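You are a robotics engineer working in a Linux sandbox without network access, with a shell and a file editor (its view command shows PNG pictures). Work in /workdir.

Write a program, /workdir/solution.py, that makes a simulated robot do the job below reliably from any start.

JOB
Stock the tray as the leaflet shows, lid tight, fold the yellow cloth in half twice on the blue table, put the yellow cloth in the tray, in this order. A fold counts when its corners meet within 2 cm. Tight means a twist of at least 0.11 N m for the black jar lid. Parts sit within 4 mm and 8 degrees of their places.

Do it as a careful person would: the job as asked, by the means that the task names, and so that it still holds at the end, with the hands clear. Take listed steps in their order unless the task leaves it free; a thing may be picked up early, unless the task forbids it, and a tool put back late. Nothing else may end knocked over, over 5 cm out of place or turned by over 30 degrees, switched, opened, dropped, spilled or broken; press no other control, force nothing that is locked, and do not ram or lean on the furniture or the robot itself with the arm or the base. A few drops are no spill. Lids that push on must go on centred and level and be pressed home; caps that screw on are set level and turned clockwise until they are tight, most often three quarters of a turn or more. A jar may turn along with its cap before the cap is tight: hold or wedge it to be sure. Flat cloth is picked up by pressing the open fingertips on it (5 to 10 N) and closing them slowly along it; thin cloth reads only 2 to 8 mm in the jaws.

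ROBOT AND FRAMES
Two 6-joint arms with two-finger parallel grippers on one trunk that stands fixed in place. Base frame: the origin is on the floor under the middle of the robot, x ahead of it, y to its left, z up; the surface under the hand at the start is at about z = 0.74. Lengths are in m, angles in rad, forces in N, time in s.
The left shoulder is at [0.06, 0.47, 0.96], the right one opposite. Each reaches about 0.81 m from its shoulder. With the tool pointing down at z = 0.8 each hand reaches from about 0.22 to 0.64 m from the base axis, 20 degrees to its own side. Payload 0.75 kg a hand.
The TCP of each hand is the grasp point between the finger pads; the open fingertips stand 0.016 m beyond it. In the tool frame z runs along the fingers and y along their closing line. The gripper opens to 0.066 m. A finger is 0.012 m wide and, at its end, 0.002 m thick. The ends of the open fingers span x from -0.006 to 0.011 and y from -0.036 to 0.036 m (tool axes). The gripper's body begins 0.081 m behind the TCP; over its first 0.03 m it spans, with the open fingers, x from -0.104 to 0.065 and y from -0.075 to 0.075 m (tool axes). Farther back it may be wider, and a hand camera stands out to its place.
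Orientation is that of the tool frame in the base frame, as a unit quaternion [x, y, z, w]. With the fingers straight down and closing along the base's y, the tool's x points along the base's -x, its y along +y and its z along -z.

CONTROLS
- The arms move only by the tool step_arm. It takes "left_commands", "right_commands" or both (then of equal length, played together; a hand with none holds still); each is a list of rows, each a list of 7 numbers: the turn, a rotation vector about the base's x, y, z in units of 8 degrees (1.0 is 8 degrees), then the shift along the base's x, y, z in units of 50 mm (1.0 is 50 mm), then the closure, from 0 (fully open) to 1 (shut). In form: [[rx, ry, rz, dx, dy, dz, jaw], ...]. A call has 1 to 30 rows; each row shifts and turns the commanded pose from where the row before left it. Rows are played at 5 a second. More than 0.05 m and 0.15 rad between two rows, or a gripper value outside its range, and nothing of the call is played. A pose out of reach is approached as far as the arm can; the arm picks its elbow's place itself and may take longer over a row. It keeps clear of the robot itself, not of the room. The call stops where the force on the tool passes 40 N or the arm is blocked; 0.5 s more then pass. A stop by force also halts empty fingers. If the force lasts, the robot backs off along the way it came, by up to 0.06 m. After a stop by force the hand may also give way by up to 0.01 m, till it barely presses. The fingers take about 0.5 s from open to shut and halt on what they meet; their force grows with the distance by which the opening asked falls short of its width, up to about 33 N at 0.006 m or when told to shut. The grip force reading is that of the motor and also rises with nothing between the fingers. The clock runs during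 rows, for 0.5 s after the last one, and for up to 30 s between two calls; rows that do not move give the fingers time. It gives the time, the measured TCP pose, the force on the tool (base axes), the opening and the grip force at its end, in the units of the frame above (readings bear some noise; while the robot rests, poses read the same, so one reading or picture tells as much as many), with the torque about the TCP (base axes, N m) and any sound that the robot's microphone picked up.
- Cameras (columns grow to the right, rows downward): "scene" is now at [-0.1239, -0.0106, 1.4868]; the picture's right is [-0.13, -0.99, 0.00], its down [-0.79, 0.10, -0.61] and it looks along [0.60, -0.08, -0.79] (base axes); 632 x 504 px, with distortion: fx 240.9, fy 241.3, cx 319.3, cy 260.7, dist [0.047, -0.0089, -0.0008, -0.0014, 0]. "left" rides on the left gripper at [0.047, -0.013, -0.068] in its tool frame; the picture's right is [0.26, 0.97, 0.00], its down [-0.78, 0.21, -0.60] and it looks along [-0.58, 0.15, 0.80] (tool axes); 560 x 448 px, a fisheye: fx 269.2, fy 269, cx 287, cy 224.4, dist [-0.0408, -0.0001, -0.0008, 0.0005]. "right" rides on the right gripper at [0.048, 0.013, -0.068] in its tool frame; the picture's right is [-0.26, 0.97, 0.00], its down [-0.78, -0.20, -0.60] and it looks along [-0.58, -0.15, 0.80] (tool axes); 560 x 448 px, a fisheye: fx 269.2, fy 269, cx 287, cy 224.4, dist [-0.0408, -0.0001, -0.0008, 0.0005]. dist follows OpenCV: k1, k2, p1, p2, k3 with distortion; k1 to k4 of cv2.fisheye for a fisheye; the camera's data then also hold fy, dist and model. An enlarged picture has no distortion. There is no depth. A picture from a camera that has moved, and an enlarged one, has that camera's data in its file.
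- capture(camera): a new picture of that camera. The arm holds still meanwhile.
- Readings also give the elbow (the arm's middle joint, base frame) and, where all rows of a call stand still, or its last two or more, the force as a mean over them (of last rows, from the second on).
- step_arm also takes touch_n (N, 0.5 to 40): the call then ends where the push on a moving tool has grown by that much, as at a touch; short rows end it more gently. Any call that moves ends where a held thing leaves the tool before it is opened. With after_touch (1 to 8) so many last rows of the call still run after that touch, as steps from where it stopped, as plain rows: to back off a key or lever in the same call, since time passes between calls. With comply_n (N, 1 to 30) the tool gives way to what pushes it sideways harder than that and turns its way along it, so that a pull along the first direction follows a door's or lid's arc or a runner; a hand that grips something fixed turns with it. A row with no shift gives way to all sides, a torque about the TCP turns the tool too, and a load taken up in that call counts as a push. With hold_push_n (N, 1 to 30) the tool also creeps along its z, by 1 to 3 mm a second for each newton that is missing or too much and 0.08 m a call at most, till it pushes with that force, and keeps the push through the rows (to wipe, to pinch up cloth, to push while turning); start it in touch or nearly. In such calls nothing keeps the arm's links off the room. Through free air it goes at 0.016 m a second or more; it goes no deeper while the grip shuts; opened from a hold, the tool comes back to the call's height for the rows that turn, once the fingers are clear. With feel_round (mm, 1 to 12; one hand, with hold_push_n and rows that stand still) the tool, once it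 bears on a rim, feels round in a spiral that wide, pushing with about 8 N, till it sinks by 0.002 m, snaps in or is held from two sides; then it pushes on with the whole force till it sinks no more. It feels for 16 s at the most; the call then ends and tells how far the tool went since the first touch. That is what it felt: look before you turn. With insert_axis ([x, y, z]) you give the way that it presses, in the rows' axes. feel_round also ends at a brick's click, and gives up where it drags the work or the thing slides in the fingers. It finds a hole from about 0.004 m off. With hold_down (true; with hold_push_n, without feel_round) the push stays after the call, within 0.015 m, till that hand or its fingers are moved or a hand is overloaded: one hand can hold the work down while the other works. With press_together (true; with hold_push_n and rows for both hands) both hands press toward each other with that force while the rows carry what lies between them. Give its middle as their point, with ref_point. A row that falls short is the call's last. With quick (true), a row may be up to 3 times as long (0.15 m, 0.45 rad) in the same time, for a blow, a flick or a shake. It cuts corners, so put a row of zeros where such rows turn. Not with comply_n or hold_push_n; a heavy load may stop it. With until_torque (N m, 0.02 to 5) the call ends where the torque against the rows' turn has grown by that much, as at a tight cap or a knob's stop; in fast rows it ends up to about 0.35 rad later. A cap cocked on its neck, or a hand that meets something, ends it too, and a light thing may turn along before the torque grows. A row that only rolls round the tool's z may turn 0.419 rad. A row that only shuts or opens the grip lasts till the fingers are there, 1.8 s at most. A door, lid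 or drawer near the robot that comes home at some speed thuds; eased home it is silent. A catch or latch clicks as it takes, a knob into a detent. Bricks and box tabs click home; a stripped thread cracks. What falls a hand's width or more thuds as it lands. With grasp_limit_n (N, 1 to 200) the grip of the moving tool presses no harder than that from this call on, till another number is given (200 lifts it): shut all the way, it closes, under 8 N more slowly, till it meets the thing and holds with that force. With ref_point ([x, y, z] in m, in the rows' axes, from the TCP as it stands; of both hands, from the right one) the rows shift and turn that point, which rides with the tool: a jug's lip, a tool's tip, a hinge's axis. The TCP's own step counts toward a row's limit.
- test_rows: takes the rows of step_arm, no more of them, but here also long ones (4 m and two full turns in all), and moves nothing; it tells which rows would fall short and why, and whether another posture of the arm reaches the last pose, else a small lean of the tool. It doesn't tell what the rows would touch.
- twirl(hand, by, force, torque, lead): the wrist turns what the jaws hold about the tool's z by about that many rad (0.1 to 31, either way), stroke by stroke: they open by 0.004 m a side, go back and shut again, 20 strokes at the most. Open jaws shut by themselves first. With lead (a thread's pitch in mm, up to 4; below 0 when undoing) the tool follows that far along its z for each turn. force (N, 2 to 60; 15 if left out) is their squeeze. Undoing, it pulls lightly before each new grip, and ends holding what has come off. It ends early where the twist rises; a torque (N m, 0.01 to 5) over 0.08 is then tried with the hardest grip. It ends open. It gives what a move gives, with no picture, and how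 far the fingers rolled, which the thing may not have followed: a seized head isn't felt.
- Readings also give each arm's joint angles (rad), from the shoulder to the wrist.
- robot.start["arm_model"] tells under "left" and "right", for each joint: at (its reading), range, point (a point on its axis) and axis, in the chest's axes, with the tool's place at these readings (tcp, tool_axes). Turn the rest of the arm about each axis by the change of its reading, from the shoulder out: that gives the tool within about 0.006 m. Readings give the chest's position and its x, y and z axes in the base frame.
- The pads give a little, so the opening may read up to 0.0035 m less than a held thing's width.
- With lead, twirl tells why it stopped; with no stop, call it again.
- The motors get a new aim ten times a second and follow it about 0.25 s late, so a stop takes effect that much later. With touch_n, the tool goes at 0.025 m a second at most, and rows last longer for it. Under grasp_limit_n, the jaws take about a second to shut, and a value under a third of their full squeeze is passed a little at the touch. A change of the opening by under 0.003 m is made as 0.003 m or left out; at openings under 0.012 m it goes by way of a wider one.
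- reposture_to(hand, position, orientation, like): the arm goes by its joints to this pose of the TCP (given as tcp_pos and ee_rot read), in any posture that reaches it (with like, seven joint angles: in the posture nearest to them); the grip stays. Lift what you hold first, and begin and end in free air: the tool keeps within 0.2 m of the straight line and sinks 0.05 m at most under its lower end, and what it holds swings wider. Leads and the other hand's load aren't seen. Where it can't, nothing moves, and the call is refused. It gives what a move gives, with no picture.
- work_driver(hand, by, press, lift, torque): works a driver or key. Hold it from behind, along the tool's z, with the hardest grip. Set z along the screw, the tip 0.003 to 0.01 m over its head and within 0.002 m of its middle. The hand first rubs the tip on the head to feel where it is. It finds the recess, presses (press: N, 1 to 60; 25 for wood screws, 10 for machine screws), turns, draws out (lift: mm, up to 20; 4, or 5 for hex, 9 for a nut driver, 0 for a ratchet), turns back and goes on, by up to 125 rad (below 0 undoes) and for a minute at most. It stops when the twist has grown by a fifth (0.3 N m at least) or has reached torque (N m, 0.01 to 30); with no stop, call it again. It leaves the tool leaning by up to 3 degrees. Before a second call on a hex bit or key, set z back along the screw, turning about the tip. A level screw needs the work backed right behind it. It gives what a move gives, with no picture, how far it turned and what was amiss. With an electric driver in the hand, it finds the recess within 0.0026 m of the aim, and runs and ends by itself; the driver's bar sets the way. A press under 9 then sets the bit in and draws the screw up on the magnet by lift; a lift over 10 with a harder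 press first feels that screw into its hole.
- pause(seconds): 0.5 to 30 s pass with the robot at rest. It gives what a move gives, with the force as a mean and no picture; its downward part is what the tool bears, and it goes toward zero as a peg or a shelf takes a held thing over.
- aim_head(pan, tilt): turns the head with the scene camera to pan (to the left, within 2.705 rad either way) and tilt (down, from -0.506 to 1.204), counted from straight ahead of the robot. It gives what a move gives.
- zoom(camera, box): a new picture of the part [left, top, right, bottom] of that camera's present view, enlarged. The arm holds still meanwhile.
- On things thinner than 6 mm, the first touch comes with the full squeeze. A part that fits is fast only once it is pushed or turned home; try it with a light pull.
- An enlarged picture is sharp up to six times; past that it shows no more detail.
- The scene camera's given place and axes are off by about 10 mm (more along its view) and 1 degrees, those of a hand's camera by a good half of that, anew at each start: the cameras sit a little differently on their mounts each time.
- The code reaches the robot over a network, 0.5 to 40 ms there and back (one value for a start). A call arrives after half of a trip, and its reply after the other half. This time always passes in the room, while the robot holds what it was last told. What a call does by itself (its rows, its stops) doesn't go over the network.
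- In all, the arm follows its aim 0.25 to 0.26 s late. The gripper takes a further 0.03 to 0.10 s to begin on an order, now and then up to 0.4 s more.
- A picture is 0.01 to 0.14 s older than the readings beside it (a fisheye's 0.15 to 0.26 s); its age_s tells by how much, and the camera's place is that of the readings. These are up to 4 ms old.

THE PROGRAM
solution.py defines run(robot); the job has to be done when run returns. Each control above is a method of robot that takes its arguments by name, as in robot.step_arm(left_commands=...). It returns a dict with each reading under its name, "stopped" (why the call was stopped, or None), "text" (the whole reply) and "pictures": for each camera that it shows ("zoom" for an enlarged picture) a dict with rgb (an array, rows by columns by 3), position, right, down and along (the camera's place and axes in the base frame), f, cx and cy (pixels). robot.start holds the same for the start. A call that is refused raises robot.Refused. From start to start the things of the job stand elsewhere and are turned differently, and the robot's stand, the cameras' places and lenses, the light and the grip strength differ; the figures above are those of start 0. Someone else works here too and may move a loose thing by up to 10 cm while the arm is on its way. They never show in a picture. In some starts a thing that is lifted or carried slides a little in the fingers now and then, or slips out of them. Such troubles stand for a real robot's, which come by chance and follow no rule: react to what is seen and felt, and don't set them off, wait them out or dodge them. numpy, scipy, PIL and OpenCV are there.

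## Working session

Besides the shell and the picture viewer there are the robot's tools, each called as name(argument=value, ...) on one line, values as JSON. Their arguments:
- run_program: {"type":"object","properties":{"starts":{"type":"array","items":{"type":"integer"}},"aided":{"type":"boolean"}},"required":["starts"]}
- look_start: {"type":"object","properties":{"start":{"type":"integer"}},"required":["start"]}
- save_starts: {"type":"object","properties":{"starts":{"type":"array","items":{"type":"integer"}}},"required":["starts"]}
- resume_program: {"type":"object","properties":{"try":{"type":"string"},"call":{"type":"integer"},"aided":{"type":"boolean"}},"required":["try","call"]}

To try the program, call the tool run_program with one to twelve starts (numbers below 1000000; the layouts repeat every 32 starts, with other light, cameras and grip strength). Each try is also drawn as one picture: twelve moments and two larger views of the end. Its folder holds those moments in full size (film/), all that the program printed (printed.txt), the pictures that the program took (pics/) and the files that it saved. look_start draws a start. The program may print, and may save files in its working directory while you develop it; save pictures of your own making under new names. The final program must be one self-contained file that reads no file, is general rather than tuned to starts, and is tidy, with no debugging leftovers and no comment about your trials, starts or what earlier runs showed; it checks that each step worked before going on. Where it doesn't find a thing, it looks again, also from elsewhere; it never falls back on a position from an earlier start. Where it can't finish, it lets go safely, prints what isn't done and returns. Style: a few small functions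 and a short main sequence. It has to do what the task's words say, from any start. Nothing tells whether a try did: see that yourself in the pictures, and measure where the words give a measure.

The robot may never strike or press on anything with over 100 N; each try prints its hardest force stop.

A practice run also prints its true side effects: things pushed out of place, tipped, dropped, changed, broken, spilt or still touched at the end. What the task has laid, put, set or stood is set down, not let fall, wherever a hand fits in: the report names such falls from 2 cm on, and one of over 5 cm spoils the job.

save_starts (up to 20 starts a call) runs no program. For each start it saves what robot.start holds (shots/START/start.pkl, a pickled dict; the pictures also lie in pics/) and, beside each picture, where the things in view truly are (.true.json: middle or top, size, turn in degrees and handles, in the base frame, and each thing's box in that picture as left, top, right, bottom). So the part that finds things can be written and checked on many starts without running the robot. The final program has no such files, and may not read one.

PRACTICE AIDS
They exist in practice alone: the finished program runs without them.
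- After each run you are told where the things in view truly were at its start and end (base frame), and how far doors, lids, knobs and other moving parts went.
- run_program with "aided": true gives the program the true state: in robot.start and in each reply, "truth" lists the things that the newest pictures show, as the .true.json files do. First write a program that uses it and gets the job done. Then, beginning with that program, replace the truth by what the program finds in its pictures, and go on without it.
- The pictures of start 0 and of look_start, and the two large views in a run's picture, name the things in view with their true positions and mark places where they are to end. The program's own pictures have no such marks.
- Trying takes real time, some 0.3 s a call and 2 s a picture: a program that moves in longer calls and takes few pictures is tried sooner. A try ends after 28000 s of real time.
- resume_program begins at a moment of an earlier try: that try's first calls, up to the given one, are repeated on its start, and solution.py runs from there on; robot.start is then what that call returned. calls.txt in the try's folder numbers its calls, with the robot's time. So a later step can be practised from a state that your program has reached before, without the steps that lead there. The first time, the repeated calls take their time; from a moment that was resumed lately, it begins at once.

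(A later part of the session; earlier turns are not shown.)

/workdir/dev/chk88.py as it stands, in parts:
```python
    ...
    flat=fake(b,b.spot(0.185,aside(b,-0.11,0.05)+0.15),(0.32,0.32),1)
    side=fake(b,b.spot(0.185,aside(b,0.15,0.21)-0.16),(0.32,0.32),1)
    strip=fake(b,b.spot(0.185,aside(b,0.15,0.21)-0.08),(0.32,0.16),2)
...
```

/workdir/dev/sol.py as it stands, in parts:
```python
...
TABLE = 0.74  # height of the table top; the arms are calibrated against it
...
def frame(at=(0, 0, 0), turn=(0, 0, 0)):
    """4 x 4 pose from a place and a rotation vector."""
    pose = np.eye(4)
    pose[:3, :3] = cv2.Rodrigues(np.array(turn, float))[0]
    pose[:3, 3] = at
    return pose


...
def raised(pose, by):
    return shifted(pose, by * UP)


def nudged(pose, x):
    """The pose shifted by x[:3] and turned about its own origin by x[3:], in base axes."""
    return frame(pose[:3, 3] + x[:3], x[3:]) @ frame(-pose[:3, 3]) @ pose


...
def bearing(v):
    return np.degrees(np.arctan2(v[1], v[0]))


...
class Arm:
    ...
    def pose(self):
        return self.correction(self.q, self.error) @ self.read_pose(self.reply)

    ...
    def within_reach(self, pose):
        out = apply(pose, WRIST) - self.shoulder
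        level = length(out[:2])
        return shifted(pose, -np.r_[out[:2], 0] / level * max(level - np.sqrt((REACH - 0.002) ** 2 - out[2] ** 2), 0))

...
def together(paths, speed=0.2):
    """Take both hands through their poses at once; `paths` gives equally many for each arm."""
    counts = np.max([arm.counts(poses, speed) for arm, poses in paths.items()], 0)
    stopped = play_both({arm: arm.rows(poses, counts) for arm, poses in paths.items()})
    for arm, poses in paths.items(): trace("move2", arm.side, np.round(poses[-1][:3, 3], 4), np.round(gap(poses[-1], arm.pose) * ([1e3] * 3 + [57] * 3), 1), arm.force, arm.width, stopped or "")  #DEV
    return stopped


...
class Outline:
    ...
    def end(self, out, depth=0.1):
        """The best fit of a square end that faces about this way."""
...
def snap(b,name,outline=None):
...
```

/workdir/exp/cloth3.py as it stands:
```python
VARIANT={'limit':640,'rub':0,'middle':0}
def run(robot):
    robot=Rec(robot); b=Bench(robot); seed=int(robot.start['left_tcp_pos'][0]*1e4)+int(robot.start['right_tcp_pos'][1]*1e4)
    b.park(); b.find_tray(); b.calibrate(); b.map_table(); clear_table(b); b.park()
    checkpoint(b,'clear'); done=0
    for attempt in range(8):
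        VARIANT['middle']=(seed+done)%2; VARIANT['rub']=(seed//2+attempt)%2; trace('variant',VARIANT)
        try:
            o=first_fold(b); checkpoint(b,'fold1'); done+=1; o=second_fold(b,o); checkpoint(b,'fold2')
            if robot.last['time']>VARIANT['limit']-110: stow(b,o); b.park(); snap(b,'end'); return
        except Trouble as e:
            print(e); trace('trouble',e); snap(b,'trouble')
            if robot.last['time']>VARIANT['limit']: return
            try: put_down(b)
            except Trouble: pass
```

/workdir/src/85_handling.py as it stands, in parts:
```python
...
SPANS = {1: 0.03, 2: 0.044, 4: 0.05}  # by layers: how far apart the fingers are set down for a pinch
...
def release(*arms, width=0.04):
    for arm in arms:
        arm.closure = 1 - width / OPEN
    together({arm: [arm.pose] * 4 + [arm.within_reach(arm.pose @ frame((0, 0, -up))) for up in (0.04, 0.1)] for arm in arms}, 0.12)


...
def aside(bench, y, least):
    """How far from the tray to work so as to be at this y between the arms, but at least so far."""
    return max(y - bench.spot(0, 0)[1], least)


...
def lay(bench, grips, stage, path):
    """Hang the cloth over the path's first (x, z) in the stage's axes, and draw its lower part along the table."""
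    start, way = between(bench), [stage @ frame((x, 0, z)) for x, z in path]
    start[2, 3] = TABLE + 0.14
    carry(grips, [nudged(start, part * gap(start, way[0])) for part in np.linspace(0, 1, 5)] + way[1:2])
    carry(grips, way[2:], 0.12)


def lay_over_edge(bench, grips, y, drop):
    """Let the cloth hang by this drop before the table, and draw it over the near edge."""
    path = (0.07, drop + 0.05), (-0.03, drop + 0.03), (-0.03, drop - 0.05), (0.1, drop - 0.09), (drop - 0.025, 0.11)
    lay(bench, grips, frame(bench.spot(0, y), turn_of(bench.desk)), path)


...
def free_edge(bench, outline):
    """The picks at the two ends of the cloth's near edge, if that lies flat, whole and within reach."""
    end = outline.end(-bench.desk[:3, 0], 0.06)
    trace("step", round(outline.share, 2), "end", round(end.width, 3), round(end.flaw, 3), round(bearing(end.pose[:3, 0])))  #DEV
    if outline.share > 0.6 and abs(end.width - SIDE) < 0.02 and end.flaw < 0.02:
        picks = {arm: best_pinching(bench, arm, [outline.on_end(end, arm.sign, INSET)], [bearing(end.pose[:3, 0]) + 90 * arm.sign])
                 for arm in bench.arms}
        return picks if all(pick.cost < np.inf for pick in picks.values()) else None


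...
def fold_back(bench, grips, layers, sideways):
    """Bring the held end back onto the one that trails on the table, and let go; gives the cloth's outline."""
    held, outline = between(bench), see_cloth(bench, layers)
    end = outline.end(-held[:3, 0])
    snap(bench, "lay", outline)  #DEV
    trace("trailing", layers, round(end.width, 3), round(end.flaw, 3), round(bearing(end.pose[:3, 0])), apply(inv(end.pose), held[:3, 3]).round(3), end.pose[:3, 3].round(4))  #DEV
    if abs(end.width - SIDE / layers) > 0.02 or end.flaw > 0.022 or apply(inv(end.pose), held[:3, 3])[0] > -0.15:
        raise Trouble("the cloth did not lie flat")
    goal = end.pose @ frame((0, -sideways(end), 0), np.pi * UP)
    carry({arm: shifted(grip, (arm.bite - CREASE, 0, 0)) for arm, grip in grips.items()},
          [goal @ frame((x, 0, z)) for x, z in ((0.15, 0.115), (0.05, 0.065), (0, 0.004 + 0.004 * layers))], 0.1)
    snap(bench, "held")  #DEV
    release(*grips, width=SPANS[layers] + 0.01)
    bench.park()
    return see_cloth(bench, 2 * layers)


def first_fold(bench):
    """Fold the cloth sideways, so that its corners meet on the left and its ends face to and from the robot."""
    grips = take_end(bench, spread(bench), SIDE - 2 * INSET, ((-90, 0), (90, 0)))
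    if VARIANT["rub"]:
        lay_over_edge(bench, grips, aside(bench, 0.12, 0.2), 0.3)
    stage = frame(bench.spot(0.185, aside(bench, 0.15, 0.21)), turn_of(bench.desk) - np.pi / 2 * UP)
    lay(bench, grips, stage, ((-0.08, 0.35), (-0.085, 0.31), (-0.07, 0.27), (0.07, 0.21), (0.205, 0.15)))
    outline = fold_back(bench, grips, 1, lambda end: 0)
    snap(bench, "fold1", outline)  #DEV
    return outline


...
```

```bash
cd /workdir && python3 - <<'E'
p='src/85_handling.py'; s=open(p).read()
s=s.replace("[bearing(end.pose[:3, 0]) + 90 * arm.sign])","[bearing(end.pose[:3, 0]) - 90])")
s=s.replace("((-90, 0), (90, 0)))","((90, 0), (90, 0)))")
s=s.replace('''    if VARIANT["rub"]:
        lay_over_edge(bench, grips, aside(bench, 0.12, 0.2), 0.3)
''','''    lay_over_edge(bench, grips, aside(bench, 0.06, 0.2), 0.3)
    snap(bench, "rubbed")  #DEV
''')
s=s.replace("aside(bench, 0.15, 0.21)), turn_of","aside(bench, 0.16, 0.21)), turn_of")
s=s.replace("((-0.08, 0.35), (-0.085, 0.31), (-0.07, 0.27), (0.07, 0.21), (0.205, 0.15))","((-0.035, 0.325), (-0.025, 0.28), (0.1, 0.21), (0.195, 0.15))")
s=s.replace("    start[2, 3] = TABLE + 0.14\n","    start[2, 3] = max(start[2, 3] + 0.1, TABLE + 0.14)\n")
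open(p,'w').write(s)
E
sed -i 's/0.15,0.21/0.16,0.21/g' dev/chk88.py; python3 build.py exp/cloth3.py && for s in 0 8 5; do python3 dev/chk88.py $s 2>&1 | cut -c1-170 | sed -n '1,2p;9p;12,25p'; done
```

```text
0 [ 0.245  -0.1631  0.74  ]
    pick tilt [2, 2] strain [1.2, 0.0] room [12, 12] apart 112 tips [[0.28, 0.19, 0.74], [0.28, -0.11, 0.74]]
    way tilt [0, 0] strain [1.1, 0.0] room [301, 300] apart 112 tips [[0.22, 0.21, 1.07], [0.22, -0.09, 1.07]]
    way tilt [0, 9] strain [0.7, 0.7] room [137, 96] apart 118 tips [[0.52, 0.21, 0.85], [0.52, -0.09, 0.85]]
    way tilt [0, 18] strain [1.1, 0.5] room [164, 145] apart 122 tips [[0.52, 0.21, 0.95], [0.52, -0.09, 0.95]]
    way tilt [6, 15] strain [1.1, 0.4] room [181, 191] apart 124 tips [[0.55, 0.23, 0.98], [0.44, -0.04, 0.98]]
    way tilt [18, 18] strain [0.6, 0.6] room [207, 214] apart 111 tips [[0.58, 0.23, 1.01], [0.37, 0.02, 1.01]]
    way tilt [24, 33] strain [0.6, 0.7] room [217, 229] apart 102 tips [[0.59, 0.22, 1.04], [0.31, 0.1, 1.04]]
    way tilt [27, 54] strain [0.7, 0.9] room [211, 219] apart 93 tips [[0.58, 0.2, 1.06], [0.28, 0.19, 1.06]]
    way tilt [24, 48] strain [0.5, 0.7] room [192, 187] apart 88 tips [[0.58, 0.18, 1.02], [0.28, 0.18, 1.02]]
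    way tilt [33, 12] strain [0.6, 0.7] room [129, 174] apart 43 tips [[0.58, 0.06, 0.95], [0.28, 0.06, 0.95]]
    way tilt [48, 0] strain [0.8, 0.2] room [86, 121] apart 17 tips [[0.58, -0.04, 0.89], [0.28, -0.04, 0.89]]
    way tilt [39, 0] strain [0.5, 0.2] room [83, 88] apart 27 tips [[0.58, 0.0, 0.86], [0.28, 0.0, 0.86]]
    way tilt [18, 12] strain [0.6, 0.8] room [81, 31] apart 91 tips [[0.58, 0.1, 0.81], [0.28, 0.1, 0.81]]
    way tilt [12, 24] strain [0.4, 0.9] room [63, 23] apart 103 tips [[0.58, 0.15, 0.75], [0.28, 0.15, 0.75]]
    pick tilt [16, 16] strain [1.6, 1.1] room [16, 16] apart 28 tips [[0.28, 0.13, 0.74], [0.28, 0.02, 0.74]]
   costs [np.float64(6.3), np.float64(6.1)]
8 [ 0.29   -0.1101  0.74  ]
    pick tilt [2, 2] strain [1.2, 0.1] room [57, 33] apart 112 tips [[0.32, 0.24, 0.74], [0.32, -0.06, 0.74]]
    way tilt [0, 0] strain [1.0, 0.4] room [301, 300] apart 112 tips [[0.26, 0.24, 1.07], [0.26, -0.06, 1.07]]
    way tilt [0, 24] strain [1.0, 0.7] room [134, 76] apart 123 tips [[0.57, 0.24, 0.85], [0.57, -0.06, 0.85]]
    way tilt [6, 30] strain [1.2, 0.7] room [155, 140] apart 128 tips [[0.57, 0.24, 0.95], [0.57, -0.06, 0.95]]
    way tilt [15, 24] strain [1.0, 0.6] room [188, 183] apart 122 tips [[0.6, 0.25, 0.98], [0.49, -0.02, 0.98]]
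    way tilt [24, 27] strain [0.9, 0.6] room [209, 199] apart 113 tips [[0.63, 0.25, 1.01], [0.41, 0.04, 1.01]]
    way tilt [33, 39] strain [0.6, 0.7] room [217, 202] apart 105 tips [[0.64, 0.23, 1.04], [0.36, 0.11, 1.04]]
    way tilt [36, 60] strain [0.7, 0.9] room [200, 208] apart 75 tips [[0.62, 0.2, 1.06], [0.33, 0.19, 1.06]]
    way tilt [33, 51] strain [0.5, 0.8] room [173, 182] apart 80 tips [[0.62, 0.18, 1.02], [0.33, 0.18, 1.02]]
    way tilt [42, 15] strain [0.7, 0.8] room [130, 171] apart 32 tips [[0.62, 0.06, 0.95], [0.33, 0.06, 0.95]]
    way tilt [60, 0] strain [inf, 0.2] room [97, 120] apart 13 tips [[0.62, -0.04, 0.89], [0.33, -0.04, 0.89]]
    way tilt [48, 0] strain [1.1, 0.3] room [85, 88] apart 8 tips [[0.62, 0.0, 0.86], [0.33, 0.0, 0.86]]
    way tilt [30, 18] strain [0.5, 0.6] room [80, 68] apart 57 tips [[0.62, 0.1, 0.81], [0.33, 0.1, 0.81]]
    way tilt [21, 30] strain [0.6, 0.7] room [50, 50] apart 90 tips [[0.62, 0.15, 0.75], [0.33, 0.15, 0.75]]
    pick tilt [16, 16] strain [1.4, 1.0] room [57, 31] apart 28 tips [[0.33, 0.13, 0.74], [0.33, 0.02, 0.74]]
   costs [np.float64(5.8), np.float64(5.7)]
5 [ 0.25   -0.0587  0.74  ]
    pick tilt [2, 2] strain [1.4, 0.0] room [17, 17] apart 112 tips [[0.28, 0.29, 0.74], [0.28, -0.01, 0.74]]
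    way tilt [0, 6] strain [0.9, 0.5] room [301, 285] apart 119 tips [[0.22, 0.29, 1.07], [0.22, -0.01, 1.07]]
    way tilt [0, 24] strain [0.6, 0.7] room [129, 76] apart 123 tips [[0.53, 0.29, 0.85], [0.53, -0.01, 0.85]]
    way tilt [0, 33] strain [0.6, 0.5] room [156, 143] apart 123 tips [[0.53, 0.29, 0.95], [0.53, -0.01, 0.95]]
    way tilt [3, 27] strain [0.8, 0.4] room [171, 175] apart 124 tips [[0.56, 0.29, 0.98], [0.45, 0.02, 0.98]]
    way tilt [15, 27] strain [0.6, 0.6] room [180, 199] apart 118 tips [[0.59, 0.27, 1.01], [0.37, 0.06, 1.01]]
    way tilt [24, 39] strain [0.5, 0.6] room [198, 185] apart 118 tips [[0.6, 0.24, 1.04], [0.32, 0.12, 1.04]]
    way tilt [30, 57] strain [0.5, 0.7] room [178, 213] apart 88 tips [[0.58, 0.2, 1.06], [0.29, 0.2, 1.06]]
    way tilt [24, 48] strain [0.6, 0.8] room [157, 187] apart 89 tips [[0.58, 0.18, 1.02], [0.29, 0.19, 1.02]]
    way tilt [33, 12] strain [0.7, 0.7] room [116, 174] apart 43 tips [[0.58, 0.06, 0.95], [0.29, 0.06, 0.95]]
    way tilt [48, 0] strain [0.8, 0.2] room [87, 120] apart 17 tips [[0.58, -0.04, 0.89], [0.29, -0.04, 0.89]]
    way tilt [39, 0] strain [0.6, 0.2] room [79, 87] apart 26 tips [[0.58, 0.0, 0.86], [0.29, 0.0, 0.86]]
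    way tilt [21, 12] strain [0.5, 0.8] room [59, 32] apart 80 tips [[0.58, 0.1, 0.81], [0.29, 0.1, 0.81]]
    way tilt [12, 24] strain [0.5, 0.9] room [39, 27] apart 103 tips [[0.58, 0.15, 0.75], [0.29, 0.15, 0.75]]
    pick tilt [16, 16] strain [1.5, 1.1] room [21, 21] apart 28 tips [[0.29, 0.13, 0.74], [0.29, 0.02, 0.74]]
   costs [np.float64(6.0), np.float64(5.9)]
```

```bash
cd /workdir && python3 - <<'E'
p='src/85_handling.py'; s=open(p).read()
s=s.replace("aside(bench, 0.16, 0.21)), turn_of","aside(bench, 0.05 + 0.4 * bench.desk[0, 3], 0.205)), turn_of")
s=s.replace("    lay(bench, grips, stage, ((-0.035, 0.325), (-0.025, 0.28), (0.1, 0.21), (0.195, 0.15)))",
"    grips[bench.right] = nudged(grips[bench.right], np.r_[0, 0, 0, 0, 0.33, 0])  # out of the left one's way\n    lay(bench, grips, stage, ((-0.035, 0.325), (-0.025, 0.28), (0.1, 0.21), (0.185, 0.16)))")
s=s.replace('''    together({arm: [arm.pose] * 4 + [arm.within_reach(arm.pose @ frame((0, 0, -up))) for up in (0.04, 0.1)] for arm in arms}, 0.12)''',
'''    poses = {arm: raised(arm.pose, width / 2 * abs(arm.pose[2, 1])) for arm in arms}  # a tilted hand's lower finger sinks
    together({arm: [pose] * 4 + [arm.within_reach(pose @ frame((0, 0, -up))) for up in (0.04, 0.1)] for arm, pose in poses.items()}, 0.12)''')
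s=s.replace("release(*grips, width=SPANS[layers] + 0.01)","release(*grips, width=SPANS[layers])")
s=s.replace("((0.15, 0.115), (0.05, 0.065)","((0.13, 0.11), (0.05, 0.065)")
open(p,'w').write(s)
E
sed -i 's/aside(b,0.16,0.21)/aside(b,0.05+0.4*b.desk[0,3],0.205)/g' dev/chk88.py; python3 build.py exp/cloth3.py && for s in 0 8 22; do python3 dev/chk88.py $s 2>&1 | cut -c1-170 | sed -n '1p;17,24p'; done
```

```text
0 [ 0.245  -0.1631  0.74  ]
    way tilt [30, 54] strain [0.5, 0.6] room [200, 217] apart 79 tips [[0.58, 0.18, 1.06], [0.28, 0.18, 1.06]]
    way tilt [24, 45] strain [0.6, 0.7] room [182, 191] apart 85 tips [[0.58, 0.17, 1.02], [0.28, 0.17, 1.02]]
    way tilt [36, 19] strain [0.5, 0.2] room [129, 173] apart 39 tips [[0.58, 0.05, 0.95], [0.28, 0.05, 0.95]]
    way tilt [48, 19] strain [0.8, 0.2] room [92, 123] apart 41 tips [[0.58, -0.04, 0.9], [0.28, -0.04, 0.9]]
    way tilt [36, 19] strain [0.6, 0.2] room [81, 79] apart 44 tips [[0.58, 0.01, 0.85], [0.28, 0.01, 0.85]]
    way tilt [21, 19] strain [0.5, 0.2] room [74, 34] apart 64 tips [[0.58, 0.09, 0.81], [0.28, 0.09, 0.81]]
    way tilt [12, 22] strain [0.6, 0.8] room [63, 31] apart 95 tips [[0.58, 0.14, 0.75], [0.28, 0.14, 0.75]]
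    pick tilt [16, 16] strain [1.6, 1.2] room [16, 16] apart 28 tips [[0.28, 0.12, 0.74], [0.28, 0.01, 0.74]]
8 [ 0.29   -0.1101  0.74  ]
    way tilt [36, 63] strain [0.6, 0.9] room [201, 200] apart 72 tips [[0.62, 0.2, 1.06], [0.33, 0.2, 1.06]]
    way tilt [33, 54] strain [0.5, 0.7] room [172, 173] apart 75 tips [[0.62, 0.19, 1.02], [0.33, 0.19, 1.02]]
    way tilt [42, 19] strain [0.6, 0.7] room [129, 173] apart 29 tips [[0.62, 0.07, 0.95], [0.33, 0.07, 0.95]]
    way tilt [57, 19] strain [1.5, 0.1] room [101, 127] apart 30 tips [[0.62, -0.02, 0.9], [0.33, -0.02, 0.9]]
    way tilt [42, 19] strain [0.8, 0.1] room [82, 79] apart 34 tips [[0.62, 0.03, 0.85], [0.33, 0.03, 0.85]]
    way tilt [27, 22] strain [0.7, 0.6] room [78, 75] apart 48 tips [[0.62, 0.11, 0.81], [0.33, 0.11, 0.81]]
    way tilt [21, 33] strain [0.5, 0.7] room [50, 41] apart 81 tips [[0.62, 0.16, 0.75], [0.33, 0.16, 0.75]]
    pick tilt [16, 16] strain [1.4, 1.0] room [57, 31] apart 28 tips [[0.33, 0.14, 0.74], [0.33, 0.02, 0.74]]
22 [ 0.3    -0.1599  0.74  ]
    way tilt [39, 66] strain [0.5, 1.0] room [232, 194] apart 66 tips [[0.63, 0.21, 1.06], [0.34, 0.2, 1.06]]
    way tilt [33, 57] strain [0.6, 0.7] room [215, 167] apart 76 tips [[0.63, 0.2, 1.02], [0.34, 0.2, 1.02]]
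    way tilt [45, 22] strain [0.5, 0.6] room [148, 168] apart 30 tips [[0.63, 0.07, 0.95], [0.34, 0.07, 0.95]]
    way tilt [57, 19] strain [1.4, 0.1] room [101, 127] apart 28 tips [[0.63, -0.01, 0.9], [0.34, -0.01, 0.9]]
    way tilt [45, 19] strain [0.8, 0.1] room [100, 87] apart 30 tips [[0.63, 0.03, 0.85], [0.34, 0.03, 0.85]]
    way tilt [30, 22] strain [0.6, 0.8] room [95, 85] apart 41 tips [[0.63, 0.11, 0.81], [0.34, 0.11, 0.81]]
    way tilt [21, 36] strain [0.7, 0.6] room [50, 35] apart 86 tips [[0.63, 0.16, 0.75], [0.34, 0.16, 0.75]]
    pick tilt [16, 16] strain [1.3, 1.0] room [57, 56] apart 28 tips [[0.34, 0.14, 0.74], [0.34, 0.03, 0.74]]
```

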